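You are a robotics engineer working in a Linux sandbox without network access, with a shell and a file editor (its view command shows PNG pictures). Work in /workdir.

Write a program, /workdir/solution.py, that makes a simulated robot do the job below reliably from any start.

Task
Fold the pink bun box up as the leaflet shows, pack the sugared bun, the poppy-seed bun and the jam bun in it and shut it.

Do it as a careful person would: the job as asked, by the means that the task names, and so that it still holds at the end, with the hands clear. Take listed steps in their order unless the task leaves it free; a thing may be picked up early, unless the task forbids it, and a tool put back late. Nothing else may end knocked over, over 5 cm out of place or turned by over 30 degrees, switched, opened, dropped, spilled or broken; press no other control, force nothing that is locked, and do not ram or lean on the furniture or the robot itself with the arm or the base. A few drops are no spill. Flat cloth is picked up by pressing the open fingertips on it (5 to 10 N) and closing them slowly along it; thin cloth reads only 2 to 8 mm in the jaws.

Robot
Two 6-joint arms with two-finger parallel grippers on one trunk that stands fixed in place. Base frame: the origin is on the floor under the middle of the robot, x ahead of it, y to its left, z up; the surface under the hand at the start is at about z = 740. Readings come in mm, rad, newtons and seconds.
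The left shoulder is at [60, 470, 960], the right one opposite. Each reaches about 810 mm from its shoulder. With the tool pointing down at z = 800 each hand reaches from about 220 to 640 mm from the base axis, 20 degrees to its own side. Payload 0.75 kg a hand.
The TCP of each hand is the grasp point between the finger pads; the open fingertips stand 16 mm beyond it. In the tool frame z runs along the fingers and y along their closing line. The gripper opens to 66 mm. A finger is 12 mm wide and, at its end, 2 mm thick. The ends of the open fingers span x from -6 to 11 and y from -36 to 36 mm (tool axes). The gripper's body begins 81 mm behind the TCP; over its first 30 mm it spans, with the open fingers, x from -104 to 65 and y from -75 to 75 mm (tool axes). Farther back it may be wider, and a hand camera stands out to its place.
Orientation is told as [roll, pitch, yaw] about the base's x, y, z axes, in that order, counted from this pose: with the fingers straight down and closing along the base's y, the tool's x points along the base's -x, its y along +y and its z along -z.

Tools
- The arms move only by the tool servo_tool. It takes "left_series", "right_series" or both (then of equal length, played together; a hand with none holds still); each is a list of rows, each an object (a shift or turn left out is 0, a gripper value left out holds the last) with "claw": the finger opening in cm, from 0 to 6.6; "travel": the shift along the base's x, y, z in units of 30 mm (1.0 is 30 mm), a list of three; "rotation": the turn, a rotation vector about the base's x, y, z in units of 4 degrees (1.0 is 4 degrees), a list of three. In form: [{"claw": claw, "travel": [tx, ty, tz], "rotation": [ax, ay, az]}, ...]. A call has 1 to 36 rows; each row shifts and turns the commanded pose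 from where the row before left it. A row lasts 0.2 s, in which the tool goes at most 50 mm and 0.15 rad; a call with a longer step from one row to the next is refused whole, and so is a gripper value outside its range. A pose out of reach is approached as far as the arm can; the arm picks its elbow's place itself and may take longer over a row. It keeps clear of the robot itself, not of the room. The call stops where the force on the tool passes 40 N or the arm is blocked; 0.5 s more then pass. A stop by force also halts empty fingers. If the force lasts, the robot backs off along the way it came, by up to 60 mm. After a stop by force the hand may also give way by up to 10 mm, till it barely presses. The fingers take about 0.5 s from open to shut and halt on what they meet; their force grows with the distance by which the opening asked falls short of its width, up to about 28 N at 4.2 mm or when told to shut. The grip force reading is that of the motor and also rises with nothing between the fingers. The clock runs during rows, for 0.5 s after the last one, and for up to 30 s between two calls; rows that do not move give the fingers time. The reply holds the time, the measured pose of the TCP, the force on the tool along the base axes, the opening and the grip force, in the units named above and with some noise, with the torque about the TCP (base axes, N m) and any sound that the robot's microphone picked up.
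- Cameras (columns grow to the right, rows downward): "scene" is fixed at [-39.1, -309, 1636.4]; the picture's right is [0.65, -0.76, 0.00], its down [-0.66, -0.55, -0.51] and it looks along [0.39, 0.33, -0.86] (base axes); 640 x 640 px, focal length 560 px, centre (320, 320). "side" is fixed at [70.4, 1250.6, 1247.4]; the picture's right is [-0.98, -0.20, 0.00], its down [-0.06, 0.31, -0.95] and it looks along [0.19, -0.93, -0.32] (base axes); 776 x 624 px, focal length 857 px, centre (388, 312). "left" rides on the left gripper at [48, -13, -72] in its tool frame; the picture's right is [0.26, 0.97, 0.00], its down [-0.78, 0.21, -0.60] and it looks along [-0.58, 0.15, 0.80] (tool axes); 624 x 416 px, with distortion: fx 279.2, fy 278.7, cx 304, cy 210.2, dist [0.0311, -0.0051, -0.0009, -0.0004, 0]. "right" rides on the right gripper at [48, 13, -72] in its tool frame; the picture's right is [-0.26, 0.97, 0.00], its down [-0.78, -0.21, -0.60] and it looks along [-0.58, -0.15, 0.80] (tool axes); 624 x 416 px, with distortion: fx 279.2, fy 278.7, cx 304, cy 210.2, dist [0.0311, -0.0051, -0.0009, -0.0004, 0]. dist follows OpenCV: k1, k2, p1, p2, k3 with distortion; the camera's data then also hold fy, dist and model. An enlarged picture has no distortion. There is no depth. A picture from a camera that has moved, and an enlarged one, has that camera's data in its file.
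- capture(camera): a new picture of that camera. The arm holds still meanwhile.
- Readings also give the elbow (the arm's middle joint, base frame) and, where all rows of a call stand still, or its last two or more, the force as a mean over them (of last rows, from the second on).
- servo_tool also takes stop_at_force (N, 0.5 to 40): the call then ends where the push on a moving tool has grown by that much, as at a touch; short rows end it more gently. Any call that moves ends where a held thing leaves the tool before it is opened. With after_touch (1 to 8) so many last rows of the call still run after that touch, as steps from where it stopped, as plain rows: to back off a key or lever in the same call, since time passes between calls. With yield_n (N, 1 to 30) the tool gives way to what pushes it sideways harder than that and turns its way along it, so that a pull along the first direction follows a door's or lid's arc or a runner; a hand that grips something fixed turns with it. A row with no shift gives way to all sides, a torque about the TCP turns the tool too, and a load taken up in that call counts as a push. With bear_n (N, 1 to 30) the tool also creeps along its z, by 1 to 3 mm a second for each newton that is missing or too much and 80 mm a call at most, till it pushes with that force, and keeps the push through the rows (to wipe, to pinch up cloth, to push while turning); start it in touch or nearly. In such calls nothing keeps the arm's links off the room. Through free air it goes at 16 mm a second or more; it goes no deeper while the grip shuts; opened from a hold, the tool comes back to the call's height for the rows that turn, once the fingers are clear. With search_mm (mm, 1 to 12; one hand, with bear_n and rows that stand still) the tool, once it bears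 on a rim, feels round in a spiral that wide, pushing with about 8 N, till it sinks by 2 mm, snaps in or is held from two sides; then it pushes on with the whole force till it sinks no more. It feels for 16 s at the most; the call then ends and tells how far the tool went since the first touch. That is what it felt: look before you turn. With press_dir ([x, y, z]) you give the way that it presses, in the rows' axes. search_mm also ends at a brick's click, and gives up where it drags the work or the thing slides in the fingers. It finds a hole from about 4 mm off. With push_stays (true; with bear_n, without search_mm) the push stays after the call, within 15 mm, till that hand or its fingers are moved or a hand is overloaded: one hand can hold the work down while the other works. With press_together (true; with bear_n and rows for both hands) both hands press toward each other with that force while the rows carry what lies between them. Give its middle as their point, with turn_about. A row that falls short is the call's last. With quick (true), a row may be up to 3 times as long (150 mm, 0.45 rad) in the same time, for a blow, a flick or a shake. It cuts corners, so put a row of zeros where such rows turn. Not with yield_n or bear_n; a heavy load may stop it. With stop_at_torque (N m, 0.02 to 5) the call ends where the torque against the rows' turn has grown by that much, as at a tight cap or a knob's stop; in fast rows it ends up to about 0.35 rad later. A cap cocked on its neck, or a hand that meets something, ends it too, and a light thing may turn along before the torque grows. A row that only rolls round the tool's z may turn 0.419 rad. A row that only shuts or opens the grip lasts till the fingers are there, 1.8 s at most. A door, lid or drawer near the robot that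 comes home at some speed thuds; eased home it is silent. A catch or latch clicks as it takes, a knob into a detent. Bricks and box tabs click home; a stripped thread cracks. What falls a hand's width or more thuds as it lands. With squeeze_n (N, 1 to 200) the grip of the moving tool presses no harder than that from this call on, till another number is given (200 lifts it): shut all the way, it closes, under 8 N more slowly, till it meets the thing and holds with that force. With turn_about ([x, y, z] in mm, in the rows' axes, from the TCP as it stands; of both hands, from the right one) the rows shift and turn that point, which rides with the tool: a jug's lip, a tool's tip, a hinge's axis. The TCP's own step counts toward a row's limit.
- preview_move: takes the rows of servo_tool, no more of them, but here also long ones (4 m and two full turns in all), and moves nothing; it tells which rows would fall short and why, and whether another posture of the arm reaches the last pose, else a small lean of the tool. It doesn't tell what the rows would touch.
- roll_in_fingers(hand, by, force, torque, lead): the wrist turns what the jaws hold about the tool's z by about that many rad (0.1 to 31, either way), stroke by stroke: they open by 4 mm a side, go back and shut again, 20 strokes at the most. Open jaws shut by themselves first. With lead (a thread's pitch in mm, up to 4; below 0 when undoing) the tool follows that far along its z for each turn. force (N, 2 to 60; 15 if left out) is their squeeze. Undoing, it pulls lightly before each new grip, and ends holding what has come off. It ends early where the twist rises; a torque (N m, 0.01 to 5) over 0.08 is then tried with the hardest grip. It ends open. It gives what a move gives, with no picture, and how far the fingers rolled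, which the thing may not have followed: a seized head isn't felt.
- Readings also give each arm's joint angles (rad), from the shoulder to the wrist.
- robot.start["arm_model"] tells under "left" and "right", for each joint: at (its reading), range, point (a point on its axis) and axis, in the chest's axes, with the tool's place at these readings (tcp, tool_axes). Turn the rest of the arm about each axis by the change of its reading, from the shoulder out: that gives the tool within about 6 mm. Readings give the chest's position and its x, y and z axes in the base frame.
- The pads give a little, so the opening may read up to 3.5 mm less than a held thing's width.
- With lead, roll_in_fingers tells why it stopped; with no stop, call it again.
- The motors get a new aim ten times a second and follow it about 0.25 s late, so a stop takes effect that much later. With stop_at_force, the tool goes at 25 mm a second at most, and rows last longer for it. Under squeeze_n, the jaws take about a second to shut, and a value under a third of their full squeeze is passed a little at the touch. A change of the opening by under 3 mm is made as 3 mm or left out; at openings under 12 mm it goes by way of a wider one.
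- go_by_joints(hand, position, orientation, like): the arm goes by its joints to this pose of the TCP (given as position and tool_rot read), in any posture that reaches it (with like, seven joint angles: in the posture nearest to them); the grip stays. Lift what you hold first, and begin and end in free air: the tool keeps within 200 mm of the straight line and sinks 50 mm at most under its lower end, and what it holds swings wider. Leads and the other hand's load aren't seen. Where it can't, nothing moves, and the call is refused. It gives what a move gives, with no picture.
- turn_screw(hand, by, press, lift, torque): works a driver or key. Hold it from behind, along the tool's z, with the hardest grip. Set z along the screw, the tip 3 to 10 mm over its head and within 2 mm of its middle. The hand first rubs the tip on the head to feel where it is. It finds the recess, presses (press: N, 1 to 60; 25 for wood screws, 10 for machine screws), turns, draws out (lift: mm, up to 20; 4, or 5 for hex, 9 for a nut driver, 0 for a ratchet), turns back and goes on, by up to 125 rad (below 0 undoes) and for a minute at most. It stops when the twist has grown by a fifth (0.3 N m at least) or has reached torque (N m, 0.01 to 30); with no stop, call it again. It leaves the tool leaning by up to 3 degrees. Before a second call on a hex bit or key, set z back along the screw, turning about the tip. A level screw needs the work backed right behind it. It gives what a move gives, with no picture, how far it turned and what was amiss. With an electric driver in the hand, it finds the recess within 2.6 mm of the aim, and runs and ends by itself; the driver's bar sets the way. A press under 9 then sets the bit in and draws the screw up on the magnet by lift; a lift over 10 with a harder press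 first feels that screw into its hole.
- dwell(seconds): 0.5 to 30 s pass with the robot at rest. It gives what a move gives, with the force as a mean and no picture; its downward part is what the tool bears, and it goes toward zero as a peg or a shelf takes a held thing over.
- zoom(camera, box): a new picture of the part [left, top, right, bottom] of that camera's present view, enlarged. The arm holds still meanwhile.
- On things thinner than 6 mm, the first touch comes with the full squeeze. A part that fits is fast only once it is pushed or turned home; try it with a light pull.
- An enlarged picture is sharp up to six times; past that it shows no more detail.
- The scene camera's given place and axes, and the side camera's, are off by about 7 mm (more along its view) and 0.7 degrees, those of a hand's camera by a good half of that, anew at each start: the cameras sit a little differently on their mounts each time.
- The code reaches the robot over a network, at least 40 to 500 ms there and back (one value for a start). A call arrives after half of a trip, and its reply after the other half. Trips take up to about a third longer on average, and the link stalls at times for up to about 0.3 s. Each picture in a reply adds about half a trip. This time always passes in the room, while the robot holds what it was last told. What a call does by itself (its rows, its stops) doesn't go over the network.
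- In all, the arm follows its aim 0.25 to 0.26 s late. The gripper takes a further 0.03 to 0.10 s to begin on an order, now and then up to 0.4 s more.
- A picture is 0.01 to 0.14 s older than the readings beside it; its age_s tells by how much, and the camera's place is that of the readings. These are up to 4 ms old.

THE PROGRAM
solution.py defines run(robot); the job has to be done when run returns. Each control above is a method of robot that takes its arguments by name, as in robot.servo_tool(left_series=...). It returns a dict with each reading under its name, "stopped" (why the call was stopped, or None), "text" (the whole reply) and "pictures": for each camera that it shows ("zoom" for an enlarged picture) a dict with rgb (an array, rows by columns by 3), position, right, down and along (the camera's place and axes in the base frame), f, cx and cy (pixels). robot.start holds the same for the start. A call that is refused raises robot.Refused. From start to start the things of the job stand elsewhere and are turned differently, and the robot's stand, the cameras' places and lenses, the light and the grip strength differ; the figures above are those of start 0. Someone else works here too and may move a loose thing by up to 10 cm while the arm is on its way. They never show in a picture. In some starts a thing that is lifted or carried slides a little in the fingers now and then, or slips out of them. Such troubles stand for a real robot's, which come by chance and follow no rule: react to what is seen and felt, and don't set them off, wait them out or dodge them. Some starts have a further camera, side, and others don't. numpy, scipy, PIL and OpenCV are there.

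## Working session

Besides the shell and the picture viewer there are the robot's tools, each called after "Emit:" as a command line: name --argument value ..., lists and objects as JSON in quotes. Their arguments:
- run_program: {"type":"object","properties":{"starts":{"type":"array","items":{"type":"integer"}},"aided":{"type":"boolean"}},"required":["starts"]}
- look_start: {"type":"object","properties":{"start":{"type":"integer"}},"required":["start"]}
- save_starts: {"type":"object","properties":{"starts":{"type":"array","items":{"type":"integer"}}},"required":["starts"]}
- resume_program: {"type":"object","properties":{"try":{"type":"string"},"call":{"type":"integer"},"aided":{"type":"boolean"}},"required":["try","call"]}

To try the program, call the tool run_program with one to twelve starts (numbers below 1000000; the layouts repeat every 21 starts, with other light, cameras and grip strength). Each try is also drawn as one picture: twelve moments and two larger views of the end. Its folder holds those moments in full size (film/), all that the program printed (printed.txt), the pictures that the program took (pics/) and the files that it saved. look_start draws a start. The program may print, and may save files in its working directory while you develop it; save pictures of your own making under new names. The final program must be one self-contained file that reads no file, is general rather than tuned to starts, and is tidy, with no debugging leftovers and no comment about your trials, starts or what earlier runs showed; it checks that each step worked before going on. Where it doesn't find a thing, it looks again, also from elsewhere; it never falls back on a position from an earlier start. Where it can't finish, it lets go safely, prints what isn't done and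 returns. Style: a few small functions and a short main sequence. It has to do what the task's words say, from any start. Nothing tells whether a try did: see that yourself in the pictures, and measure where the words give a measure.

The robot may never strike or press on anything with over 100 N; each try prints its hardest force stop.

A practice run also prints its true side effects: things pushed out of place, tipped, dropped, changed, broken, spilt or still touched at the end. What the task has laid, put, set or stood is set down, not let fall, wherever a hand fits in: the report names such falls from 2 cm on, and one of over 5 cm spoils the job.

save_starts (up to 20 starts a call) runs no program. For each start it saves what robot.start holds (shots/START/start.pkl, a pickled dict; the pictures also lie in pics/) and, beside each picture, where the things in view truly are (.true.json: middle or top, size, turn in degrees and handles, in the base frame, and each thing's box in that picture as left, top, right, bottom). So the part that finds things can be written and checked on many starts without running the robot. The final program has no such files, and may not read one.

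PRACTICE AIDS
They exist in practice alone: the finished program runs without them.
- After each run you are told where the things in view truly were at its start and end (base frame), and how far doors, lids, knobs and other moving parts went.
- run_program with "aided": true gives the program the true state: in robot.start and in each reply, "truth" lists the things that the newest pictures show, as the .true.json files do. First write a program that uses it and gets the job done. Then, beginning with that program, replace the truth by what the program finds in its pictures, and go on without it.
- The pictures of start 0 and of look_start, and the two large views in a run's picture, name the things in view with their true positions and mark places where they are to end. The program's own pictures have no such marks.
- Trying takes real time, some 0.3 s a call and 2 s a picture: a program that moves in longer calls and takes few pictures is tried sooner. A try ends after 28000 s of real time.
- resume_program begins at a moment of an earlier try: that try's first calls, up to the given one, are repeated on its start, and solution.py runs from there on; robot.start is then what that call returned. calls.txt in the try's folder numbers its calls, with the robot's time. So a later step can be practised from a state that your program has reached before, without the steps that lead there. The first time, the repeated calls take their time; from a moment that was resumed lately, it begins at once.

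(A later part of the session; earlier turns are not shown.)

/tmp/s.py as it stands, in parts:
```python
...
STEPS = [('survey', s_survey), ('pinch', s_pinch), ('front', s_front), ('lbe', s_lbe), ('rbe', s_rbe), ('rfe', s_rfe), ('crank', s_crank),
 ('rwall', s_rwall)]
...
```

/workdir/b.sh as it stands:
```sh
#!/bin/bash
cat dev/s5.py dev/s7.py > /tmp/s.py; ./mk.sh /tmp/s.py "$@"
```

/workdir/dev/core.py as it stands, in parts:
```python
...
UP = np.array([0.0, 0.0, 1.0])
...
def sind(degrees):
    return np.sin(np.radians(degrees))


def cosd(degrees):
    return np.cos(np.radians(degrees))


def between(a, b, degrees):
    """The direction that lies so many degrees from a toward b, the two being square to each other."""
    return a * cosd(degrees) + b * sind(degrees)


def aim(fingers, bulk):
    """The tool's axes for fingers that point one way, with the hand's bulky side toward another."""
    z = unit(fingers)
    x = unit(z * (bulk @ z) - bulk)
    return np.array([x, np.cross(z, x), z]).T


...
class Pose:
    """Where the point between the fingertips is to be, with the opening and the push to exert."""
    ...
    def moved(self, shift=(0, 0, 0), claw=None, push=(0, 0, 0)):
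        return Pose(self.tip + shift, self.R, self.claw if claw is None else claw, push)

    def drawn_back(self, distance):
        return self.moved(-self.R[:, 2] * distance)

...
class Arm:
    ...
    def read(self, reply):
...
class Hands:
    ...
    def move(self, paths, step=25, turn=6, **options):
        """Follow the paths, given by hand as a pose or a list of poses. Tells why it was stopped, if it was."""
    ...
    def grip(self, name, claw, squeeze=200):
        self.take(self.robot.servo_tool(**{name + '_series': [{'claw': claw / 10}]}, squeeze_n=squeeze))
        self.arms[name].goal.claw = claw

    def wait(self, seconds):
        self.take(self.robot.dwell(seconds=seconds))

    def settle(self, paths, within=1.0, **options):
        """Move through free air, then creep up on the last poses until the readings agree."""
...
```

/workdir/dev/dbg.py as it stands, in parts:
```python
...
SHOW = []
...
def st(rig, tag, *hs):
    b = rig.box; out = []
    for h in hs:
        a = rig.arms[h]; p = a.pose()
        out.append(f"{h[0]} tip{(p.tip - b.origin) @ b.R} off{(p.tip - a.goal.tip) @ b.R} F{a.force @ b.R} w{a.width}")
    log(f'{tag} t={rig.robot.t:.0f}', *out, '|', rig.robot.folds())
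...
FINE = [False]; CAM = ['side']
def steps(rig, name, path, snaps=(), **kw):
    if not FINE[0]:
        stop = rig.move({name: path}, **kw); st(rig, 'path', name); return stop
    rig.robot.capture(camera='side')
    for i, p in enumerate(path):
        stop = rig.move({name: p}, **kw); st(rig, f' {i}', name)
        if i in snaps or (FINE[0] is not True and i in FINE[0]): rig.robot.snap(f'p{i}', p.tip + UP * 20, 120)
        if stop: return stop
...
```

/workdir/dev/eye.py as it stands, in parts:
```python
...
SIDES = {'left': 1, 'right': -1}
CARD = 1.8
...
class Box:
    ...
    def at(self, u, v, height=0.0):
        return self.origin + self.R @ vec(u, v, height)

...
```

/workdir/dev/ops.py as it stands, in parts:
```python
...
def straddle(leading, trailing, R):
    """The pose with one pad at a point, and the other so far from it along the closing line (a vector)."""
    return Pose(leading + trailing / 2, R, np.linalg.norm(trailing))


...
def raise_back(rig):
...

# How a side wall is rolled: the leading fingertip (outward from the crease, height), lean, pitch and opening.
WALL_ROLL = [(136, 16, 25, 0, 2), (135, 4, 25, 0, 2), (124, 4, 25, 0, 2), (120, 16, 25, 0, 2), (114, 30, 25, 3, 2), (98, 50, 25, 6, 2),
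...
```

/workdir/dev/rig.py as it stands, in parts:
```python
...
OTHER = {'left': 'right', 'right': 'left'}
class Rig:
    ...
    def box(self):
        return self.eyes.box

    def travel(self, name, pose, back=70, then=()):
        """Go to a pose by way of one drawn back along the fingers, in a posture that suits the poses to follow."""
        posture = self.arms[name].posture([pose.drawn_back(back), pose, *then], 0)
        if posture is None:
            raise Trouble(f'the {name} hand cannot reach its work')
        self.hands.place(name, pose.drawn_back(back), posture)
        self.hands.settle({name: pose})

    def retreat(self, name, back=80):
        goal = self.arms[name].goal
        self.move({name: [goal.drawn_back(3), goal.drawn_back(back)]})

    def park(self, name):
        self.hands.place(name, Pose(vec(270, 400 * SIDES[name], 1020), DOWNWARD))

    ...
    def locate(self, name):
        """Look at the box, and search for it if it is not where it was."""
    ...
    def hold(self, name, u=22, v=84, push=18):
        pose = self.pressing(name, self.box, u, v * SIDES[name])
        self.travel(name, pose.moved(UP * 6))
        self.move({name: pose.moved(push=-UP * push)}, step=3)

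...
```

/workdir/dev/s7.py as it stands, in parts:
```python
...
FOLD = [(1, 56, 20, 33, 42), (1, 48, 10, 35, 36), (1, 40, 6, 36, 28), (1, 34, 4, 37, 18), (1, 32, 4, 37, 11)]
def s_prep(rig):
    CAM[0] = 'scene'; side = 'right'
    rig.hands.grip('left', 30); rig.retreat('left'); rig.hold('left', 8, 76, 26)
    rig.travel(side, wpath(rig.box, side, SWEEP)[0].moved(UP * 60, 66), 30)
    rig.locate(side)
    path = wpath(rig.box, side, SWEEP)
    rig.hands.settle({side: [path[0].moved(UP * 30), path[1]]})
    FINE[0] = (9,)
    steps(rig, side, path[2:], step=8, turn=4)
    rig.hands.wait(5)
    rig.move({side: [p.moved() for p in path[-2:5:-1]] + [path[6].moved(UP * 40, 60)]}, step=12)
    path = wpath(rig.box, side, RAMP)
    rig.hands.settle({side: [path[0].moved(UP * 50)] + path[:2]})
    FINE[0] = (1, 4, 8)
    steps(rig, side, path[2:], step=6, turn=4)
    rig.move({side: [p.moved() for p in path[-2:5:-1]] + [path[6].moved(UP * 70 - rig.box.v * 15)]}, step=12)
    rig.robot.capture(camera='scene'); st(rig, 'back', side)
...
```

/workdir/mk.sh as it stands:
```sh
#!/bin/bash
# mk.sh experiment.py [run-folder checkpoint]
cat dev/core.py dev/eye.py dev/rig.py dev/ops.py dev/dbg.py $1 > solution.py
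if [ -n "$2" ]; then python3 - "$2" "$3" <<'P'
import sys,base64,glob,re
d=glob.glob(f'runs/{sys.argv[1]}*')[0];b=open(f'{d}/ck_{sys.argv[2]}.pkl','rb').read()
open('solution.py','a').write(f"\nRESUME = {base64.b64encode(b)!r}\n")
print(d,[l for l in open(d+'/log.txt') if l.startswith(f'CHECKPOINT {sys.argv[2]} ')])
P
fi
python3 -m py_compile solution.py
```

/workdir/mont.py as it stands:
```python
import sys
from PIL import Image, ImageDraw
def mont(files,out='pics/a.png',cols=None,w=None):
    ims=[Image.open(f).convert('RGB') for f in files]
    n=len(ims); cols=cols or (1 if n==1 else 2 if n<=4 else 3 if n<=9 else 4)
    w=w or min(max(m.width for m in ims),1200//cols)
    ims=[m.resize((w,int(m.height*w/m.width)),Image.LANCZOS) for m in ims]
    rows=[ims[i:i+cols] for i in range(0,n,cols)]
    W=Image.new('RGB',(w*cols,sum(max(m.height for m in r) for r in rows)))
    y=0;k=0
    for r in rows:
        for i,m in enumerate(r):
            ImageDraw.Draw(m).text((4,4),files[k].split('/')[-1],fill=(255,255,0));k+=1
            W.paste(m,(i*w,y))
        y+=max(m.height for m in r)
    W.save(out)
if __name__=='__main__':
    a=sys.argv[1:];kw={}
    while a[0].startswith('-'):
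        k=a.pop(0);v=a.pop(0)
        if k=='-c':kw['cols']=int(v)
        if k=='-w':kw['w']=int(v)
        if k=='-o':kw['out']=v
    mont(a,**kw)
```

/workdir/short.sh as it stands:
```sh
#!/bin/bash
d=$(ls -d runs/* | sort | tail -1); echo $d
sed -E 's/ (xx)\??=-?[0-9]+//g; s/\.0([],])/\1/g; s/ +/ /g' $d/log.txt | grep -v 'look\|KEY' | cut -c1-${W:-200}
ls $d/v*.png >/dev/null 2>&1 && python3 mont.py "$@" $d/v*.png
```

```bash
cd /workdir && W=260 ./short.sh
```

```text
runs/064_start10
== click
 0 t=596 l tip[ 1.6 -97.1 13.1] off[-0.4 -1.4 -0.9] F[ 0.9 -0.8 -0.8] w0.0 | [355, 196, 741] -1 t0 back=82 lbe=87 rw=-1 rbe=90 rfe=90 ro=90 rt=64 ri=111
 1 t=598 l tip[ 0.6 -101.9 14.3] off[-1.4 -1.2 0.3] F[-2.4 3.4 0. ] w0.0 | [355, 196, 741] -1 t0 back=82 lbe=87 rw=-1 rbe=90 rfe=90 ro=90 rt=66 ri=114
 2 t=599 l tip[ 2.4 -102.9 14.7] off[ 0.4 -1.2 0.7] F[ 0.4 3.1 -0.4] w0.0 | [355, 195, 741] -1 t0 back=82 lbe=87 rw=-1 rbe=90 rfe=90 ro=90 rt=66 ri=114
 0 t=601 r tip[ -4.9 -104.3 50.9] off[ 2.8 -1.7 -2.6] F[ 0.4 -0.6 7.7] w64.2 | [359, 192, 741] -3 t0 back=82 lbe=87 rw=-1 rbe=90 rfe=90 ro=90 rt=67 ri=113
 1 t=602 r tip[ -4.9 -105.5 50.3] off[ 3.1 -2.8 -2.2] F[ 0.6 -3.5 14.8] w64.4 | [360, 191, 741] -4 t0 back=82 lbe=87 rw=-1 rbe=90 rfe=90 ro=90 rt=75 ri=106
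 2 t=604 r tip[ -5.1 -106.7 49.4] off[ 3.3 -3. -2.1] F[-0.2 -3.4 17.5] w64.8 | [361, 191, 741] -4 t0 back=82 lbe=87 rw=-1 rbe=90 rfe=90 ro=90 rt=81 ri=99
 3 t=605 r tip[ -4.7 -105.6 48.3] off[ 3.8 -2.3 -2.2] F[ 1.7 -2.7 20.4] w65.2 | [361, 191, 741] -4 t0 back=83 lbe=87 rw=-1 rbe=90 rfe=90 ro=90 rt=86 ri=94
 TEXT 606.4 heard: click, click
 4 t=606 r tip[ -4.6 -105.7 48. ] off[ 3.9 -2.5 -2.4] F[ 0.5 -4. 24.5] w65.6 | [361, 191, 741] -4 t0 back=83 lbe=87 rw=-1 rbe=90 rfe=90 ro=90 rt=88 ri=92
off t=609 l tip[ 2.9 -74.4 24.9] off[ 0.9 -2.7 0.9] F[ 2.1 -1.4 -1.1] w0.0 | [361, 191, 741] -4 t0 back=84 lbe=87 rw=-1 rbe=90 rfe=90 ro=90 rt=90 ri=91
CHEAT place [361. 191. -4.] [358.9 197.7 -3.8]
TRUE [361, 191, 741] -4 t0 back=84 lbe=87 rw=-1 rbe=90 rfe=90 ro=90 rt=90 ri=90
CHECKPOINT click 418
== free
free t=617 r tip[ -22.8 -152.2 86.2] off[-0.7 -0.3 0.2] F[ 1.3 1.1 -1.3] w63.6 | [360, 193, 741] -4 t0 back=85 lbe=87 rw=-1 rbe=89 rfe=90 ro=90 rt=93 ri=86
TRUE [360, 193, 741] -4 t0 back=85 lbe=87 rw=-1 rbe=89 rfe=90 ro=90 rt=93 ri=86
CHECKPOINT free 425
```

```bash
cd /workdir && cp dev/s7.py dev/s7_old.py && python3 - <<'E'
s=open('dev/ops.py').read()
s=s[:s.index('# How a side wall is rolled')]
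s+='''def rim_path(box, side, rows):
    """Rows: the outer fingertip (outward from the side wall's crease, height), pitch, opening, push down and inward."""
    out, path = box.v * SIDES[side], []
    for far, height, lean, pitch, claw, *push in rows:
        R = aim(between(between(-UP, -out, lean), box.u, pitch), box.u)
        pose = straddle(box.at(6, 105.7 * SIDES[side], height) + out * far, between(-out, UP, lean) * claw, R)
        path.append(pose.moved(push=-UP * push[0] - out * push[1]) if push else pose)
    return path


INNER_SWEEP = [(138, 16, 25, 0, 0), (137, 3, 25, 0, 0), (125, 3, 25, 0, 0), (121, 15, 25, 0, 0), (114, 30, 25, 3, 0), (99, 45, 25, 6, 0),
               (83, 49, 25, 8, 0), (68, 48, 25, 12, 0), (51, 43, 25, 16, 0), (39, 31, 25, 18, 0), (33, 17, 25, 18, 0), (31, 7, 25, 18, 0, 2, 0)]
OUTER_RAMP = [(82, 30, 30, 5, 60), (78, 4, 30, 5, 60), (74, 1.5, 30, 5, 60, 2, 0), (66, 1.5, 30, 5, 60, 1, 2), (64, 8, 30, 5, 60, 0, 2),
              (59, 17, 30, 8, 62), (52, 28, 30, 12, 66), (43, 38, 30, 17, 66), (30, 48, 30, 22, 66), (16, 54, 30, 27, 66), (1, 56, 30, 31, 66)]


def crease_wall(rig, side):
    """Lay the inner wall over, then lift the outer wall once, so that both keep a bend."""
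    rig.travel(side, rim_path(rig.box, side, INNER_SWEEP)[0].moved(UP * 60, 66), 30)
    rig.locate(side)
    path = rim_path(rig.box, side, INNER_SWEEP)
    rig.hands.settle({side: [path[0].moved(UP * 30), path[1]]})
    steps(rig, side, path[2:], step=8, turn=4)
    rig.hands.wait(5)
    rig.move({side: [pose.moved() for pose in path[-2:5:-1]] + [path[6].moved(UP * 40, 60)]}, step=12)
    path = rim_path(rig.box, side, OUTER_RAMP)
    rig.hands.settle({side: [path[0].moved(UP * 50)] + path[:2]})
    steps(rig, side, path[2:], step=6, turn=4)
    rig.move({side: [pose.moved() for pose in path[-2:5:-1]] + [path[6].moved(UP * 70 + rig.box.v * SIDES[side] * 15)]}, step=12)


def wall_pose(box, side, finger, u, far, height, lean, roll, yaw=0, down=0, inward=0):
    """The open hand comes from outside a side wall, with the corner of its upper (1) or lower (-1) finger at a point."""
    out = box.v * SIDES[side]
    ahead, along = between(-out, box.u, yaw), between(box.u, out, yaw)
    above = between(ahead, UP, lean)
    bulk = between(along, above, roll)
    corner = between(above, -along, roll) * 33 - bulk * 4.9 * min(roll / 20, 1)
    point = box.at(u, 105.7 * SIDES[side], height) + out * far
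    return Pose(point - corner * finger, aim(between(-UP, ahead, lean), bulk), 66, -UP * down - out * inward)


# The outer wall's angle, the lower fingertip's distance from its crease and from its face, the hand's lean and roll.
WALL_RISE = [(35, 85, 8, 57, 0), (35, 55, 8, 57, 0), (40, 55, 1, 57, 5), (50, 53, 1, 57, 18), (60, 51, 1, 60, 30),
             (70, 48, 1, 64, 40), (80, 46, 1, 67, 48), (90, 45, 1, 70, 53)]


def rise_path(box, side):
    return [wall_pose(box, side, -1, 18, along * cosd(angle) + gap * sind(angle),
                      CARD / 2 + along * sind(angle) - gap * cosd(angle), lean, roll)
            for angle, along, gap, lean, roll in WALL_RISE]


def top_pose(box, side, down):
    """The upper finger's edge presses on the wall's top while the lower finger backs the wall."""
    return wall_pose(box, side, 1, -38, *(np.interp(down, (0, 7, 22), values) for values in ((-8, -10, -11), (68, 66, 62))),
                     70, np.interp(down, (0, 7), (58, 60)), np.interp(down, (0, 7, 22), (1, 4, 6)), down, min(down / 7, 2))


def home_path(box, side):
    """From inside the box, the shut fingers swing the inner wall down against the ears."""
    out = box.v * SIDES[side]
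    R = aim(between(between(-UP, out, 46), box.u, 6), -box.u)
    return [Pose(box.at(4, 105.7 * SIDES[side], height) + out * far, R, 0, out * push) for far, height, push in
            ((-52, 90, 0), (-48, 64, 0), (-42, 42, 0), (-30, 26, 1), (-17, 17, 2), (-9, 14, 3), (-6, 14, 4))]


def raise_wall(rig, side):
    path = rise_path(rig.box, side)
    rig.travel(side, path[0].drawn_back(30).moved(UP * 30), 20, path + [top_pose(rig.box, side, 25)])
    rig.locate(side)
    path = rise_path(rig.box, side)
    rig.hands.settle({side: path[:2]}, step=10)
    steps(rig, side, path[2:], step=6, turn=4)


def lock_wall(rig, side):
    far = OTHER[side]
    steps(rig, side, [top_pose(rig.box, side, down) for down in (0, 4, 8)], step=3, turn=4)
    rig.hands.grip(far, 30); st(rig, 'let go', side)
    rig.retreat(far, 90)
    path = home_path(rig.box, side)
    rig.travel(far, path[0], 40, path)
    steps(rig, far, path[1:], step=6)
    rig.hands.heard = ''
    for down in (15, 21, 26, 31):
        rig.move({side: top_pose(rig.box, side, down)}, step=3); st(rig, f'press {down}', side, far)
        if 'click' in rig.hands.heard:
            break
'''
open('dev/ops.py','w').write(s)
open('dev/s7.py','w').write('''def s_prep(rig):
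    rig.hands.grip('left', 30); rig.retreat('left'); rig.hold('left', 8, 76, 26)
    crease_wall(rig, 'right')
def s_crank(rig):
    rig.retreat('left'); rig.park('right')
    raise_back(rig)
def s_rise(rig): raise_wall(rig, 'right')
def s_lock(rig):
    CAM[0] = 'scene'; FINE[0] = (2,)
    lock_wall(rig, 'right')
STEPS[-2:] = [('prep', s_prep), ('crank', s_crank), ('rise', s_rise), ('lock', s_lock)]
SHOW[:] = ['right', 'back']
''')
E
./b.sh 056 rise
```

```text
runs/056_start10 ['CHECKPOINT rise 324\n']
```

Emit:
resume_program --try "056_start10" --call 324 --aided true

```text
start 10: the program ran to its end; ended at 563 s after 27 calls; force stops 1, the hardest at 40 N; side effects: bb box right roll is still touched; bb box right inner is still touched; picture: runs/065_start10/film.png
truly, at the start (base frame, mm): pink bun box middle [320.0, 189.0, 741.0], turned -112.0 degrees; sugared bun middle [425.0, -267.0, 762.0], turned -126.0 degrees; pink bun box inside top [324.0, 188.0, 742.0], turned -112.0 degrees; poppy-seed bun middle [357.0, -216.0, 762.0], turned -57.0 degrees; jam bun middle [289.0, -165.0, 762.0], turned 14.0 degrees; bun platter middle [357.0, -216.0, 745.0], turned 54.0 degrees; pink bun box right inner wall middle [244.0, 1.0, 741.0], turned to 0.0 degrees (shut 90.0, open 0.0); pink bun box right outer wall middle [269.0, 62.0, 741.0], turned to -0.0 degrees (shut 90.0, open 0.0); pink bun box right front ear middle [196.0, 102.0, 741.0], turned to -0.0 degrees (shut 90.0, open 0.0); pink bun box right wall top middle [256.0, 31.0, 741.0], turned to 0.0 degrees (shut 90.0, open 0.0); pink bun box right back ear middle [349.0, 40.0, 741.0], turned to 0.0 degrees (shut 90.0, open 0.0); pink bun box front wall middle [242.0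, 221.0, 741.0], turned to 0.0 degrees (shut 90.0, open 0.0); pink bun box right lid wing middle [432.0, 14.0, 741.0], turned to 0.0 degrees (shut 90.0, open 0.0); pink bun box back wall middle [399.0, 157.0, 741.0], turned to -0.0 degrees (shut 90.0, open 0.0); pink bun box lid middle [476.0, 126.0, 741.0], turned to -0.0 degrees (shut 90.0, open 0.0); pink bun box left front ear middle [291.0, 338.0, 741.0], turned to -0.0 degrees (shut 90.0, open 0.0)
truly, at the end (base frame, mm): pink bun box middle [380.0, 185.0, 741.0], turned -96.0 degrees; sugared bun middle [425.0, -267.0, 762.0], turned -126.0 degrees; pink bun box inside top [384.0, 185.0, 742.0], turned -96.0 degrees; poppy-seed bun middle [357.0, -216.0, 762.0], turned -57.0 degrees; jam bun middle [289.0, -165.0, 762.0], turned 14.0 degrees; pink bun box right wall top middle [370.0, 81.0, 805.0], turned to 35.8 degrees (shut 90.0, open 0.0); pink bun box right inner wall middle [372.0, 101.0, 783.0], turned to 105.4 degrees (shut 90.0, open 0.0); pink bun box right outer wall middle [370.0, 80.0, 772.0], turned to 89.6 degrees (shut 90.0, open 0.0); pink bun box right front ear middle [336.0, 85.0, 773.0], turned to 89.4 degrees (shut 90.0, open 0.0); pink bun box right back ear middle [417.0, 78.0, 778.0], turned to 90.0 degrees (shut 90.0, open 0.0); pink bun box front wall middle [323.0, 191.0, 771.0], turned to 83.2 degrees (shut 90.0, open 0.0); pink bun box back wall middle [449.0, 178.0, 768.0], turned to 60.5 degrees (shut 90.0, open 0.0); pink bun box right lid wing middle [479.0, 54.0, 841.0], turned to 0.2 degrees (shut 90.0, open 0.0); pink bun box lid middle [491.0, 174.0, 840.0], turned to -1.5 degrees (shut 90.0, open 0.0); pink bun box left back ear middle [438.0, 284.0, 778.0], turned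 to 88.2 degrees (shut 90.0, open 0.0); pink bun box left front ear middle [336.0, 317.0, 770.0], turned to -0.3 degrees (shut 90.0, open 0.0)
truly, parts that move: pink bun box right inner wall turns from 90 (shut) to 0 (open) degrees: 0 at the start, 0 to 113.3 on the way, 105.4 at the end; pink bun box right outer wall turns from 90 (shut) to 0 (open) degrees: -0 at the start, -0 to 91.4 on the way, 89.6 at the end; pink bun box right front ear turns from 90 (shut) to 0 (open) degrees: -0 at the start, -0 to 99.7 on the way, 89.4 at the end; pink bun box right wall top turns from 90 (shut) to 0 (open) degrees: 0 at the start, 0 to 35.8 on the way, 35.8 at the end; pink bun box right back ear turns from 90 (shut) to 0 (open) degrees: 0 at the start, 0 to 98.5 on the way, 90 at the end; pink bun box front wall turns from 90 (shut) to 0 (open) degrees: 0 at the start, 0 to 83.6 on the way, 83.2 at the end; pink bun box right lid wing turns from 90 (shut) to 0 (open) degrees: 0 at the start, 0 to 0.2 on the way, 0.2 at the end; pink bun box back wall turns from 90 (shut) to 0 (open) degrees: -0 at the start, -0 to 60.5 on the way, 60.5 at the end
```

```bash
cd /workdir && W=260 ./short.sh
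```

```text
runs/065_start10
== lock
 0 t=531 r tip[ -6.8 -103.2 54.5] off[ 0.7 -0.4 -1. ] F[-1.3 -1.4 1.1] w63.6 | [358, 197, 741] -4 t0 back?=85 lbe=88 rbe=97 rfe=90 ro=90 rt=10 ri=100
 1 t=532 r tip[ -6.3 -102.9 54.9] off[ 1.1 -0.5 -0.1] F[-1.1 -2.7 5.8] w63.8 | [358, 197, 741] -4 t0 back?=85 lbe=88 rbe=97 rfe=94 ro=91 rt=12 ri=100
 2 t=534 r tip[ -6. -102.7 54.8] off[ 1.3 -0.7 0.6] F[-1.2 -3.7 8.1] w64.0 | [358, 197, 741] -4 t0 back?=85 lbe=88 rbe=98 rfe=96 ro=91 rt=15 ri=107
let go t=536 r tip[ -6.2 -102.7 54.9] off[ 1.1 -0.7 0.7] F[-1. -2.7 8.1] w64.0 | [358, 197, 741] -4 t0 back?=85 lbe=88 rbe=93 rfe=99 ro=91 rt=14 ri=104
 0 t=548 l tip[ 5.6 -56.1 63.5] off[ 1.6 1.6 -0.5] F[-0.9 -0.5 0.6] w0.0 | [358, 197, 741] -4 t0 back=58 lbe=88 rbe=92 rfe=100 ro=91 rt=14 ri=104
 1 t=550 l tip[ 3.9 -62.7 41.9] off[-0.1 1. -0.1] F[-1.2 1.6 1.4] w0.0 | [358, 197, 741] -4 t0 back=58 lbe=88 rbe=91 rfe=95 ro=91 rt=14 ri=109
 2 t=552 l tip[ 8.2 -71.6 33.9] off[4.2 4.1 7.9] F[-6.2 10.4 12.5] w0.0 | [362, 195, 741] -5 t0 back=58 lbe=88 rbe=89 rfe=89 ro=89 rt=23 ri=112
 3 t=554 l tip[ 16.3 -79.5 29.5] off[12.3 9.2 12.5] F[-8. 16.9 18.7] w0.0 | [371, 190, 741] -5 t0 back=59 lbe=88 rbe=90 rfe=89 ro=90 rt=28 ri=113
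 STOP 555.0 stopped in row 4 (left hand): the force on the tool passed its limit at 40 N (the readings are from after the stop); the commanded pose is now the mea
 4 t=555 l tip[ 25.5 -80.6 27. ] off[0. 0. 0.] F[1.7 1.6 1.8] w0.8 | [380, 185, 741] -6 t0 back=60 lbe=88 rbe=90 rfe=90 ro=90 rt=30 ri=111
press 15 t=557 r tip[ 13.6 -112.2 52.9] off[ 21.1 -10.1 0.6] F[ 2.2 -0.4 7.6] w64.2 l tip[ 25.7 -80.3 27.3] off[0.2 0.2 0.2] F[ 1.6 0.5 -0.7] w0.4 | [380, 185, 741] -5 t0 back=60 lbe=88 rbe=90 rfe=90 ro=90 rt=30 ri=111
press 21 t=558 r tip[ 13.7 -112.6 53. ] off[ 21.3 -10.4 2.2] F[ 0.2 -1.4 13.3] w64.8 l tip[ 25.8 -80.1 27.3] off[0.3 0.4 0.2] F[ 2.2 1.6 -0.9] w0.2 | [380, 185, 741] -6 t0 back=60 lbe=88 rbe=90 rfe=90 ro=90 rt=31 ri=110
press 26 t=560 r tip[ 14.1 -112.2 52.6] off[ 21.7 -10.1 2.1] F[-0.4 -5.6 19.4] w65.6 l tip[ 25.7 -80. 27.1] off[0.3 0.5 0. ] F[3.1 0.8 0.3] w0.0 | [380, 185, 741] -6 t0 back=60 lbe=88 rbe=90 rfe=90 ro=90 rt=32 ri=109
press 31 t=561 r tip[ 14.2 -112.3 52.5] off[ 21.7 -10.2 2. ] F[ 1.7 -1.3 21.4] w65.8 l tip[ 25.6 -79.9 27.1] off[0.2 0.6 0. ] F[ 3. 0.8 -0.8] w0.0 | [380, 185, 741] -6 t0 back=60 lbe=88 rbe=90 rfe=90 ro=90 rt=34 ri=107
CHEAT place [380. 185. -6.] [358.9 197.7 -3.8]
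TRUE [380, 185, 741] -6 t0 back=60 lbe=88 rbe=90 rfe=89 ro=90 rt=35 ri=106
CHECKPOINT lock 351
```

```bash
cd /workdir && for r in 056 058 059 060; do echo "#### $r"; sed -n '/== press\|== ease/,$p' runs/${r}_start10/log.txt | sed -E 's/\.0([],])/\1/g; s/ +/ /g; s/ lbe=[0-9]+//; s/ rw=-?[0-9]+//; s/ t=[0-9]+//' | grep -v 'look\|KEY\|CHECK\|TRUE' | cut -c1-190 | head -13; done; grep -h "^PRESS" runs/05[689]_start10/solution.py
```

```text
#### 056
== press
 0 r tip[ -7.1 -102.6 54.6] off[ 0.3 -0.3 -0.8] F[ 0.1 -2.3 -0.1] w64.0 | [359, 197, 741] -4 t0 front?=84 back?=85 li=16 rbe=98 rfe=96 ro=91 rt=9 ri=100
 1 r tip[ -6.1 -102.5 55.4] off[ 1. -0.1 0.9] F[0.4 1.1 5.1] w64.0 | [359, 197, 741] -3 t0 front?=84 back?=85 li=16 rbe=97 rfe=94 ro=91 rt=12 ri=100
 2 r tip[ -6.2 -106.8 54.7] off[ 1.6 -0.6 0.2] F[-0.2 -1.8 12.3] w64.4 | [359, 197, 741] -3 t0 front?=84 back?=85 li=16 rbe=97 rfe=90 ro=90 rt=14 ri=113
 3 r tip[ -6.4 -106.8 54. ] off[ 1.9 -1.1 0.5] F[ 0.5 -4.7 16.8] w64.8 | [359, 197, 741] -3 t0 front?=84 back?=85 li=16 rbe=101 rfe=98 ro=91 rt=22 ri=110
 4 r tip[ -6.4 -103.5 51.4] off[ 2.1 0.8 -1.1] F[ 3.5 -1.9 16.8] w64.8 | [359, 197, 741] -3 t0 front?=84 back?=85 li=16 rbe=109 rfe=104 ro=92 rt=68 ri=44
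 5 r tip[ -6.6 -104. 50.9] off[ 1.9 -0.7 0.4] F[ 3.3 0.7 20.5] w65.0 | [359, 197, 741] -3 t0 front?=84 back?=85 li=16 rbe=108 rfe=102 ro=92 rt=71 ri=40
 6 r tip[ -6.4 -103.8 50.7] off[ 2.1 -0.6 1.2] F[ 1. -4.3 25.2] w65.2 | [359, 197, 741] -4 t0 front?=84 back?=85 li=16 rbe=108 rfe=103 ro=92 rt=74 ri=35
#### 058
== press
 0 r tip[ -7. -104.2 54.8] off[ 0.6 0.1 -0.7] F[-0.5 -0.2 0.6] w63.6 | [358, 197, 741] -4 t0 back?=85 rbe=97 rfe=89 ro=88 rt=9 ri=98
 1 r tip[ -6.4 -104.6 54.9] off[ 0.8 -0.1 0.4] F[0.5 1.1 5.6] w64.0 | [358, 197, 741] -4 t0 back?=85 rbe=97 rfe=89 ro=88 rt=11 ri=102
 2 r tip[ -6.3 -109.4 54. ] off[ 1.9 -1.2 -0.5] F[-0.7 -2. 12.2] w64.4 | [358, 197, 741] -4 t0 back?=85 rbe=95 rfe=89 ro=87 rt=14 ri=110
 3 r tip[ -6.3 -111.2 53. ] off[ 2.2 -1.9 -0.5] F[-2.3 -4.6 21.2] w65.4 | [358, 197, 741] -4 t0 back?=85 rbe=90 rfe=89 ro=86 rt=18 ri=111
 4 r tip[ -6.2 -110. 52.8] off[ 2.3 -0.8 -0.6] F[ 0.9 0.7 22.1] w65.8 | [358, 197, 741] -4 t0 back?=85 rbe=90 rfe=89 ro=87 rt=22 ri=111
 5 r tip[ -6.1 -110.4 52.6] off[ 2.4 -1.2 0.2] F[ 1.8 4.3 24.9] w66.0 | [358, 197, 741] -4 t0 back?=85 rbe=90 rfe=89 ro=86 rt=30 ri=101
 6 r tip[ -6.3 -111. 51. ] off[ 2.2 -2.7 -1.5] F[-1.2 -3.2 24.7] w65.6 | [358, 197, 741] -4 t0 back?=85 rbe=90 rfe=89 ro=84 rt=62 ri=56
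 7 r tip[ -6.2 -110.2 50.5] off[ 2.4 -2.9 -2. ] F[-1.9 -4.1 26.1] w66.0 | [358, 197, 741] -4 t0 back?=85 rbe=92 rfe=90 ro=84 rt=69 ri=47
 8 r tip[ -6.1 -108.9 50.2] off[ 2.4 -2.6 -2.3] F[-1.2 -2. 24.4] w66.0 | [358, 197, 741] -4 t0 back?=85 rbe=95 rfe=89 ro=86 rt=72 ri=42
 9 r tip[ -6.1 -107.6 50.2] off[ 2.4 -2.3 -2.3] F[-0.2 -2.7 25.2] w66.0 | [358, 197, 741] -4 t0 back?=85 rbe=97 rfe=89 ro=86 rt=74 ri=39
 10 r tip[ -6.1 -105.7 50.2] off[ 2.4 -0.4 -0.3] F[ 1.5 0.3 24.3] w66.0 | [358, 197, 741] -4 t0 back?=85 rbe=100 rfe=89 ro=88 rt=76 ri=35
#### 059
== press
back 84.7 l tip[ 11.1 103.2 10.1] off[-0.9 -1. -1.9] F[0.1 0.6 3.9] w1.0 | [358, 197, 742] -4 t0 back?=85 rbe=97 rfe=90 ro=90 rt=9 ri=93
back 84.7 l tip[ 9.8 103.4 6.1] off[-1.1 -0.8 -1.8] F[0.2 0. 3.7] w1.0 | [358, 197, 742] -4 t0 back?=85 rbe=97 rfe=90 ro=90 rt=9 ri=93
back 84.7 l tip[ 9.9 103.6 4.7] off[ 0.2 -0.6 0.7] F[-4.1 2.9 14.5] w1.0 | [358, 197, 742] -4 t0 back?=85 rbe=97 rfe=90 ro=90 rt=9 ri=93
back 84.7 l tip[ 10.2 103.4 4.5] off[ 1.5 -0.8 4.6] F[-7. 4.3 17.9] w1.0 | [358, 197, 742] -4 t1 back?=85 rbe=97 rfe=90 ro=90 rt=9 ri=93
 0 r tip[ -6. -102.9 56.4] off[ 1.5 -0.1 1. ] F[ 0.9 -0.5 -0.6] w63.6 | [360, 196, 741] -4 t0 back?=85 rbe=97 rfe=90 ro=90 rt=8 ri=93
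 1 r tip[ -5.7 -104.4 55.4] off[ 1.4 -1.4 1. ] F[0.5 0.3 3.2] w64.0 | [360, 196, 741] -4 t0 back?=85 rbe=97 rfe=90 ro=90 rt=11 ri=101
 2 r tip[ -6.2 -107.9 54.5] off[ 1.8 -2.2 0.1] F[-1.1 -3.1 13.2] w64.4 | [360, 196, 741] -4 t0 back?=85 rbe=97 rfe=90 ro=90 rt=14 ri=109
 3 r tip[ -6.2 -107.2 54. ] off[ 2.2 -1.4 0.5] F[-0.2 -4.3 17. ] w64.6 | [360, 196, 741] -4 t0 back?=85 rbe=102 rfe=93 ro=91 rt=21 ri=111
 4 r tip[ -6.1 -105.1 51.3] off[ 2.5 -0.9 -1.1] F[ 1.3 -3.6 17.8] w65.0 | [360, 196, 741] -4 t0 back?=85 rbe=99 rfe=92 ro=91 rt=65 ri=84
 5 r tip[ -6.1 -105. 51.1] off[ 2.4 -1.7 -0.4] F[ -1.1 -10.9 22.5] w65.2 | [360, 196, 741] -4 t0 back?=85 rbe=97 rfe=91 ro=90 rt=68 ri=82
 6 r tip[ -5.8 -104.8 50.4] off[ 2.7 -1.6 -0.1] F[ -2.3 -10.8 26.7] w66.0 | [360, 196, 741] -4 t0 back?=85 rbe=97 rfe=90 ro=90 rt=70 ri=80
 7 r tip[ -5.7 -104.8 50.2] off[ 2.8 -1.6 0.7] F[ -3.3 -13. 28.5] w66.0 | [360, 196, 741] -4 t0 back?=85 rbe=97 rfe=90 ro=90 rt=71 ri=80
#### 060
== ease
back 90.7 l tip[ 12.5 103.4 4.7] off[ 2.9 -0.8 2.8] F[ 2.8 -1. 5.9] w1.0 r tip[ -6.1 -104.9 49.2] off[ 2.5 -1.6 -0.3] F[-2.2 -6. 27.3] w66.0 | [360, 196, 741] -4 t0 back?=85 rbe=91 rfe=90 ro
back 90.7 l tip[ 11.7 103.9 4.8] off[ 2.1 -0.3 1.6] F[3. 0.8 5.1] w1.0 r tip[ -6.1 -104.7 49.2] off[ 2.5 -1.4 -0.3] F[-1.6 -5.8 25.7] w66.0 | [360, 197, 741] -4 t0 back?=85 rbe=91 rfe=90 ro=
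back 90.2 l tip[ 10.3 104.2 4.9] off[ 0.7 -0. 0.5] F[0.9 1.8 6.8] w1.0 r tip[ -6.1 -104.7 49.1] off[ 2.5 -1.4 -0.4] F[-1.2 -3.9 24.6] w66.0 | [359, 197, 741] -4 t0 back?=85 rbe=91 rfe=90 ro=
back 89.8 l tip[ 9.5 104.2 4.9] off[-0.1 -0. -0.6] F[1. 0.7 3.2] w1.0 r tip[ -6.1 -104.5 49.1] off[ 2.5 -1.2 -0.4] F[-1.3 -2.6 23.2] w65.8 | [359, 197, 741] -3 t0 back?=85 rbe=91 rfe=90 ro=9
back 89.2 l tip[ 8.4 105.1 5.1] off[-1.2 0.9 -1.7] F[ 3.3 -1.8 1.5] w1.0 r tip[ -6.1 -104.5 48.9] off[ 2.5 -1.3 -0.5] F[-1.4 -2. 23.4] w65.8 | [358, 198, 741] -3 t0 back?=85 rbe=91 rfe=89 ro
back 89.3 l tip[ 8. 104.9 5.2] off[-1.6 0.7 -2.7] F[0.9 1. 0.8] w1.0 r tip[ -6.2 -104.4 48.8] off[ 2.3 -1.2 -0.6] F[-0.6 -6.1 27.4] w66.0 | [358, 198, 741] -3 t0 back?=85 rbe=91 rfe=89 ro=89
PRESS = [(-38, -8, 68, 70, 58, 0, 0, 0), (-38, -8, 66, 70, 60, 1, 6, 0), (-38, -8, 66, 70, 60, 8, 12, 1), (-38, -10, 65, 70, 60, 11, 17, 4), (-38, -12, 64, 70, 60, 12, 22, 6), (-38, -13, 62, 70, 60, 12, 26, 6), (-38, -13, 61, 70, 60, 12, 28, 6)]
PRESS = [(-38, -7, 68, 70, 58, 2, 0, 0), (-38, -7, 66, 70, 60, 3, 6, 0), (-38, -7, 66, 70, 60, 10, 12, 0), (-38, -7, 65, 70, 60, 12, 20, 0), (-38, -7, 65, 70, 60, 12, 25, 0), (-38, -7, 64, 70, 60, 12, 28, 0),
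PRESS = [(-38, -8, 68, 70, 58, 1, 0, 0), (-38, -8, 66, 70, 60, 2, 6, 0), (-38, -9, 66, 70, 60, 9, 12, 1), (-38, -10, 65, 70, 60, 11, 17, 3), (-38, -12, 64, 70, 60, 12, 20, 4), (-38, -13, 63, 70, 60, 12, 23, 4), (-38, -13, 62, 70, 60, 12, 26, 2), (-38, -13, 61, 70, 60, 12, 26, 0)]
```

```bash
cd /workdir && sed -n '66,400p' dev/eye.py
```

```text
class Box:
    """The box at a place (x, y, heading) with its creases folded by the given angles."""

    def __init__(self, place, angles):
        self.place, self.angles = np.array(place, float), dict(angles)
        self.R, self.origin = about(UP, place[2]), vec(place[0], place[1], TABLE)
        self.u, self.v = self.R[:, 0], self.R[:, 1]
        frames = {'base': (self.R, self.origin + UP * CARD / 2)}
        for name in CREASES:
            parent, at, out, _ = PANELS[name]
            turn, (R, p) = rotation(vec(out[1], -out[0], 0) * np.radians(self.angles[name])), frames[parent]
            frames[name] = R @ turn, p + R @ (at - turn @ at)
        self.turns, self.shifts = (np.array(column) for column in zip(*frames.values()))

    def at(self, u, v, height=0.0):
        return self.origin + self.R @ vec(u, v, height)

    def on(self, panel, u, v, off=0.0):
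        index = NAMES.index(panel)
        return self.shifts[index] + self.turns[index] @ vec(u, v, off)

    def folded(self, angles):
        return Box(self.place, {**self.angles, **angles})

    def points(self, panels, flat):
        return np.einsum('nij,nj->ni', self.turns[panels], flat) + self.shifts[panels]

    def hits(self, eye, rays):
        """The nearest panel that each ray meets, or -1."""
        eyes, rays = np.einsum('kji,kj->ki', self.turns, eye - self.shifts), rays @ self.turns
        far = -eyes[:, None, 2] / np.where(np.abs(rays[..., 2]) > 1e-9, rays[..., 2], 1e-9)
        cell = np.clip(eyes[:, None, :2] + rays[..., :2] * far[..., None] + 300.5, 0, 599).astype(int)
        far = np.where(MASKS[np.arange(len(PANELS))[:, None], cell[..., 1], cell[..., 0]] & (far > 0), far, np.inf)
        return np.where(np.isfinite(far.min(0)), far.argmin(0), -1)


# ---------------------------------------------------------------- seeing

class Picture:
    """A picture with its lens, the camera's place as told, and maps of what is pink and what is the robot."""

    def __init__(self, data, camera, arm=None):
        self.camera, self.rgb = camera, data['rgb']
        self.f, self.centre = vec(data['f'], data.get('fy', data['f'])), vec(data['cx'], data['cy'])
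        self.dist = np.array(data.get('dist', [0] * 5), float)
        U, _, V = np.linalg.svd(np.array([data['right'], data['down'], data['along']]).T)
        self.told = np.array(data['position'], float), U @ V
        self.q, self.reading = (arm.q, arm.reading) if arm else (None, None)
        self.colour = cv2.GaussianBlur(self.rgb.astype(np.float32), (0, 0), 0.7)
        self.grey = self.colour.mean(2)
        self.pink = (self.colour[..., 0] - self.colour[..., 1]) / (self.grey + 15)
        dark = ((self.grey < 58) & (self.pink < 0.2)).astype(np.uint8)
        self.dark = cv2.dilate(cv2.morphologyEx(dark, cv2.MORPH_OPEN, np.ones((4, 4))), np.ones((3, 3)))

    def project(self, points, view):
        d = (points - view[0]) @ view[1]
        x, y = np.moveaxis(d[..., :2] / np.maximum(d[..., 2:], 10), -1, 0)
        k1, k2, p1, p2, _ = self.dist
        r = np.minimum(x * x + y * y, 3)
        gain = 1 + k1 * r + k2 * r * r
        return self.centre + self.f * np.stack([x * gain + 2 * p1 * x * y + p2 * (r + 2 * x * x),
                                                y * gain + p1 * (r + 2 * y * y) + 2 * p2 * x * y], -1)

    def rays(self, pixels, view):
        K = np.array([[self.f[0], 0, self.centre[0]], [0, self.f[1], self.centre[1]], [0, 0, 1]])
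        flat = cv2.undistortPoints(np.asarray(pixels, float).reshape(-1, 1, 2), K, self.dist)[:, 0]
        return unit(np.c_[flat, np.ones(len(flat))] @ view[1].T)

    def across(self, points, along, outward, view):
        """Where edge points show, and the outward normals of their edges in the picture."""
        pixels = self.project(points, view)
        normals = unit(self.project(points + along, view) - pixels)[:, ::-1] * [1, -1]
        return pixels, normals * np.sign(((self.project(points + outward, view) - pixels) * normals).sum(1))[:, None]

    def steps(self, image, pixels, normals, span):
        """How much the image falls at each half pixel along the normals, and where the robot is in the way."""
        offsets = np.arange(-span - 3, span + 3.01, 0.5)
        where = np.moveaxis((pixels[:, None] + normals[:, None] * offsets[:, None])[..., ::-1], -1, 0)
        kernel = -np.exp(-(np.arange(-6, 7) / 3) ** 2 / 2) * np.arange(-6, 7)
        fall = cv2.filter2D(map_coordinates(image, where, order=1, mode='nearest'), -1, kernel[None] / kernel[:6].sum())
        hidden = cv2.dilate(map_coordinates(self.dark, where, order=0, cval=1), np.ones((1, 13)))
        return offsets[6:-6], fall[:, 6:-6], hidden[:, 6:-6] > 0


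def strongest(offsets, strength):
    """The offset and height of each row's peak, the nearer ones preferred."""
    best = np.clip(np.argmax(strength * (1 - 0.5 * (offsets / offsets[-1]) ** 2), 1), 1, len(offsets) - 2)
    a, b, c = (strength[np.arange(len(best)), best + k] for k in (-1, 0, 1))
    return offsets[best] + 0.25 * np.clip((a - c) / np.minimum(a - 2 * b + c, -1e-6), -2, 2), b


def finger_edges(width):
    """Points on the edges of the two fingers in the tool's frame, with directions along and out of them."""
    edges = []
    for s in (1, -1):
        inner, outer = vec(-1.07, s * width / 2, 16), vec(8.7, s * (width / 2 + 2.3), 16)
        edges += [(inner + vec(k, 0, 0), vec(1, 0, 0), vec(0, -s, 1)) for k in np.linspace(1.5, 8.3, 5)]
        for start, along, out in ((inner, vec(-0.359, s * 0.098, -1), vec(-1, -s, 0)),
                                  (outer, vec(0.201, s * 0.43, -1), vec(1, s * 0.3, 0))):
            edges += [(start + along * k, along, out) for k in np.linspace(2, 30, 10)]
    return [np.array(column) for column in zip(*edges)]


# One estimate holds the errors of both arms and the scene camera, the present picture's own error, and the box.
ERRORS = {'left': slice(0, 18), 'right': slice(18, 36), 'scene': slice(36, 42)}
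SHAKE, PLACE, FOLDS = slice(42, 48), slice(48, 51), slice(51, 67)
ARM_DOUBT = [25] * 6 + [8, 8, 8, 4, 4, 4] + [5, 5, 5, 4, 4, 4]


class Eyes:
    """Keeps the estimate up to date from the edges seen in pictures."""

    def __init__(self, hands):
        self.hands, self.robot = hands, hands.robot
        self.x = np.zeros(67)
        self.P = np.diag(vec(*ARM_DOUBT, *ARM_DOUBT, 12, 12, 12, 8, 8, 12, *[1] * 6, 10, 10, 3, *[0.3] * 16) ** 2)

    @property
    def box(self):
        return self.box_of(self.x)

    @staticmethod
    def box_of(x):
        return Box(x[PLACE], zip(CREASES, x[FOLDS]))

    def forget(self, part, doubt, value=None):
        self.P[part, :] = self.P[:, part] = 0
        index = np.arange(len(self.x))[part]
        self.P[index, index] = np.square(doubt)
        if value is not None:
            self.x[part] = value

    def expect(self, crease, angle, doubt):
        self.forget(FOLDS.start + CREASES.index(crease), doubt, angle)

    def loosen(self, shift, turn):
        self.P[PLACE, PLACE] += np.diag(vec(shift, shift, turn) ** 2)

    def shoot(self, camera):
        return Picture(self.robot.capture(camera=camera)['pictures'][camera], camera, self.hands.arms.get(camera))

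    def view(self, picture, x=None, mount_only=False):
        """The true place and axes of the picture's camera."""
        x = self.x if x is None else x
        error, (p, R) = x[ERRORS[picture.camera]].reshape(-1, 6), picture.told
        own = error[-1] + (0 if mount_only else x[SHAKE])
        p, R = p + R @ own[3:], R @ rotation(own[:3] / 1000)
        if picture.q is None or mount_only:
            return p, R
        shift, turn = self.hands.arms[picture.camera].correction(picture.q, error)
        return picture.reading[0] + shift + turn @ (p - picture.reading[0]), turn @ R

    def fit(self, match, free, spans):
        """Bring the estimate into line with matched edges. Gives it, its covariance and the remaining misses."""
        x, free = self.x.copy(), np.concatenate([np.arange(len(self.x))[part] for part in free])
        for span in spans:
            misses = match(x, span)
            miss, J = misses(x), []
            for i in free:
                J.append((misses(x + 0.1 * (np.arange(len(x)) == i)) - miss) / 0.1)
            J, noise = np.array(J).T, 0.6 + span / 4
            target, step = J @ (x - self.x)[free] - miss, (x - self.x)[free]
            for _ in range(6):
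                weight = 1 / (noise ** 2 + (target - J @ step) ** 2 * 2) / 2
                H = J.T @ (J * weight[:, None])
                gain = self.P[:, free] @ np.linalg.inv(np.eye(len(free)) + H @ self.P[np.ix_(free, free)])
                x = self.x + gain @ (J.T @ (weight * target))
                step = (x - self.x)[free]
        P = self.P - gain @ H @ self.P[free]
        return x, (P + P.T) / 2, target - J @ step

    def adopt(self, x, P):
        self.x, self.P = x, P
        for name, arm in self.hands.arms.items():
            arm.error = x[ERRORS[name]].reshape(3, 6)

    def find_fingers(self, picture, width):
        """The outline of the fingers tells how the camera sits on the hand."""
        p, R = picture.reading
        points, along, out = (column @ R.T for column in finger_edges(width))

        def match(x, span):
            pixels, normals = picture.across(points + p, along, out, self.view(picture, x, True))
            offsets, fall, _ = picture.steps(np.minimum(picture.grey, 150), pixels, normals, span)
            found, height = strongest(offsets, -fall)
            seen, targets = height > 8, pixels + normals * found[:, None]
            return lambda y: ((picture.project(points + p, self.view(picture, y, True)) - targets) * normals).sum(1)[seen]

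        mount = ERRORS[picture.camera].stop
        x, P, miss = self.fit(match, [slice(mount - 6, mount)], (30, 20, 10, 5, 3, 3))
        if (np.abs(miss) < 1).sum() < 30:
            return False
        self.adopt(x, P)
        return True

    def outline(self, picture, x):
        """The box's edge points that stand against the background, on whichever face lies outermost."""
        box, view = self.box_of(x), self.view(picture, x)
        turns = box.turns[EDGE_PANEL]
        points, out = box.points(EDGE_PANEL, EDGE_POINT), np.einsum('nij,nj->ni', turns, EDGE_OUT)
        pixels, normals = picture.across(points, np.cross(turns[..., 2], out), out, view)
        face = np.sign(((picture.project(points + turns[..., 2], view) - pixels) * normals).sum(1))
        keep = np.flatnonzero(((pixels > 0) & (pixels < picture.grey.shape[::-1])).all(1) & ((points - view[0]) @ view[1][:, 2] > 30))
        if len(keep):
            margin = (1.5 + 1.5 * picture.f[0] / np.linalg.norm(points - view[0], axis=1))[keep, None] * normals[keep]
            inside, beyond = (box.hits(view[0], picture.rays(pixels[keep] + k * margin, view)) for k in (-1, 1))
            keep = keep[(inside == EDGE_PANEL[keep]) & (beyond < 0)]
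        flat = EDGE_POINT[keep] + face[keep, None] * UP * CARD / 2
        return EDGE_PANEL[keep], flat, picture.project(box.points(EDGE_PANEL[keep], flat), view), normals[keep]

    def track(self, picture, spans=(24, 16, 10, 6, 3, 3)):
        """Fit the box's outline. Tells whether enough of it was found where it should be."""
        self.forget(SHAKE, vec(1.5, 1.5, 1.5, 0.4, 0.4, 0.4), 0)
        self.shown = 0

        def match(x, span):
            panels, flat, pixels, normals = self.outline(picture, x)
            if not len(panels):
                return lambda y: np.zeros(1)
            offsets, fall, hidden = picture.steps(picture.pink, pixels, normals, span)
            found, height = strongest(offsets, fall * ~hidden)
            free = ~hidden[:, len(offsets) // 2]
            seen, self.shown = free & (height > 0.08), free.sum()
            panels, flat, targets, normals = panels[seen], flat[seen], (pixels + normals * found[:, None])[seen], normals[seen]
            return lambda y: ((picture.project(self.box_of(y).points(panels, flat), self.view(picture, y)) - targets) * normals).sum(1)

        x, P, miss = self.fit(match, [ERRORS[picture.camera], SHAKE, PLACE, FOLDS], spans)
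        self.good = (np.abs(miss) < 1.5).sum()
        if self.good < max(30, 0.6 * self.shown):
            return False
        self.adopt(x, P)
        return True

    def search(self, pictures, reach, turn):
        """Try the box, folded as it is, at all places within reach of the estimate, and keep the best."""
        box, probes = self.box, []
        for picture in pictures:
            view = self.view(picture)
            points = np.vstack([box.points(EDGE_PANEL, EDGE_POINT + EDGE_OUT * k)[::7] for k in (-14, 14)])
            points = points[points[:, 2] > TABLE - 2]
            pink = np.where(picture.dark, 0, np.where(picture.pink > 0.13, 1, -1))
            expected = np.where(box.hits(view[0], points - view[0]) >= 0, 1, -1)
            probes.append((picture, view, (points - box.origin) @ box.R, expected, np.pad(pink, 1)))
        best = box.place
        for reach, step, turn, notch in ((reach, 16, turn, 8), (16, 4, 8, 2)):
            shifts = np.mgrid[-reach:reach + 1:step, -reach:reach + 1:step, 0:1].reshape(3, -1).T + vec(*best[:2], TABLE)
            scores = {}
            for heading in best[2] + np.arange(-turn, turn + 1, notch):
                score = 0
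                for picture, view, points, expected, pink in probes:
                    pixels = picture.project(shifts[:, None] + points @ about(UP, heading).T, view)
                    cell = np.clip(pixels + 1.5, 0, vec(*pink.shape[::-1]) - 1).astype(int)
                    seen = pink[cell[..., 1], cell[..., 0]]
                    score = score + (seen + 0.5 * np.abs(seen)) @ expected
                scores[(*shifts[score.argmax(), :2], heading)] = score.max()
            best = vec(*max(scores, key=scores.get))
        self.forget(PLACE, vec(12, 12, 4), best)
```

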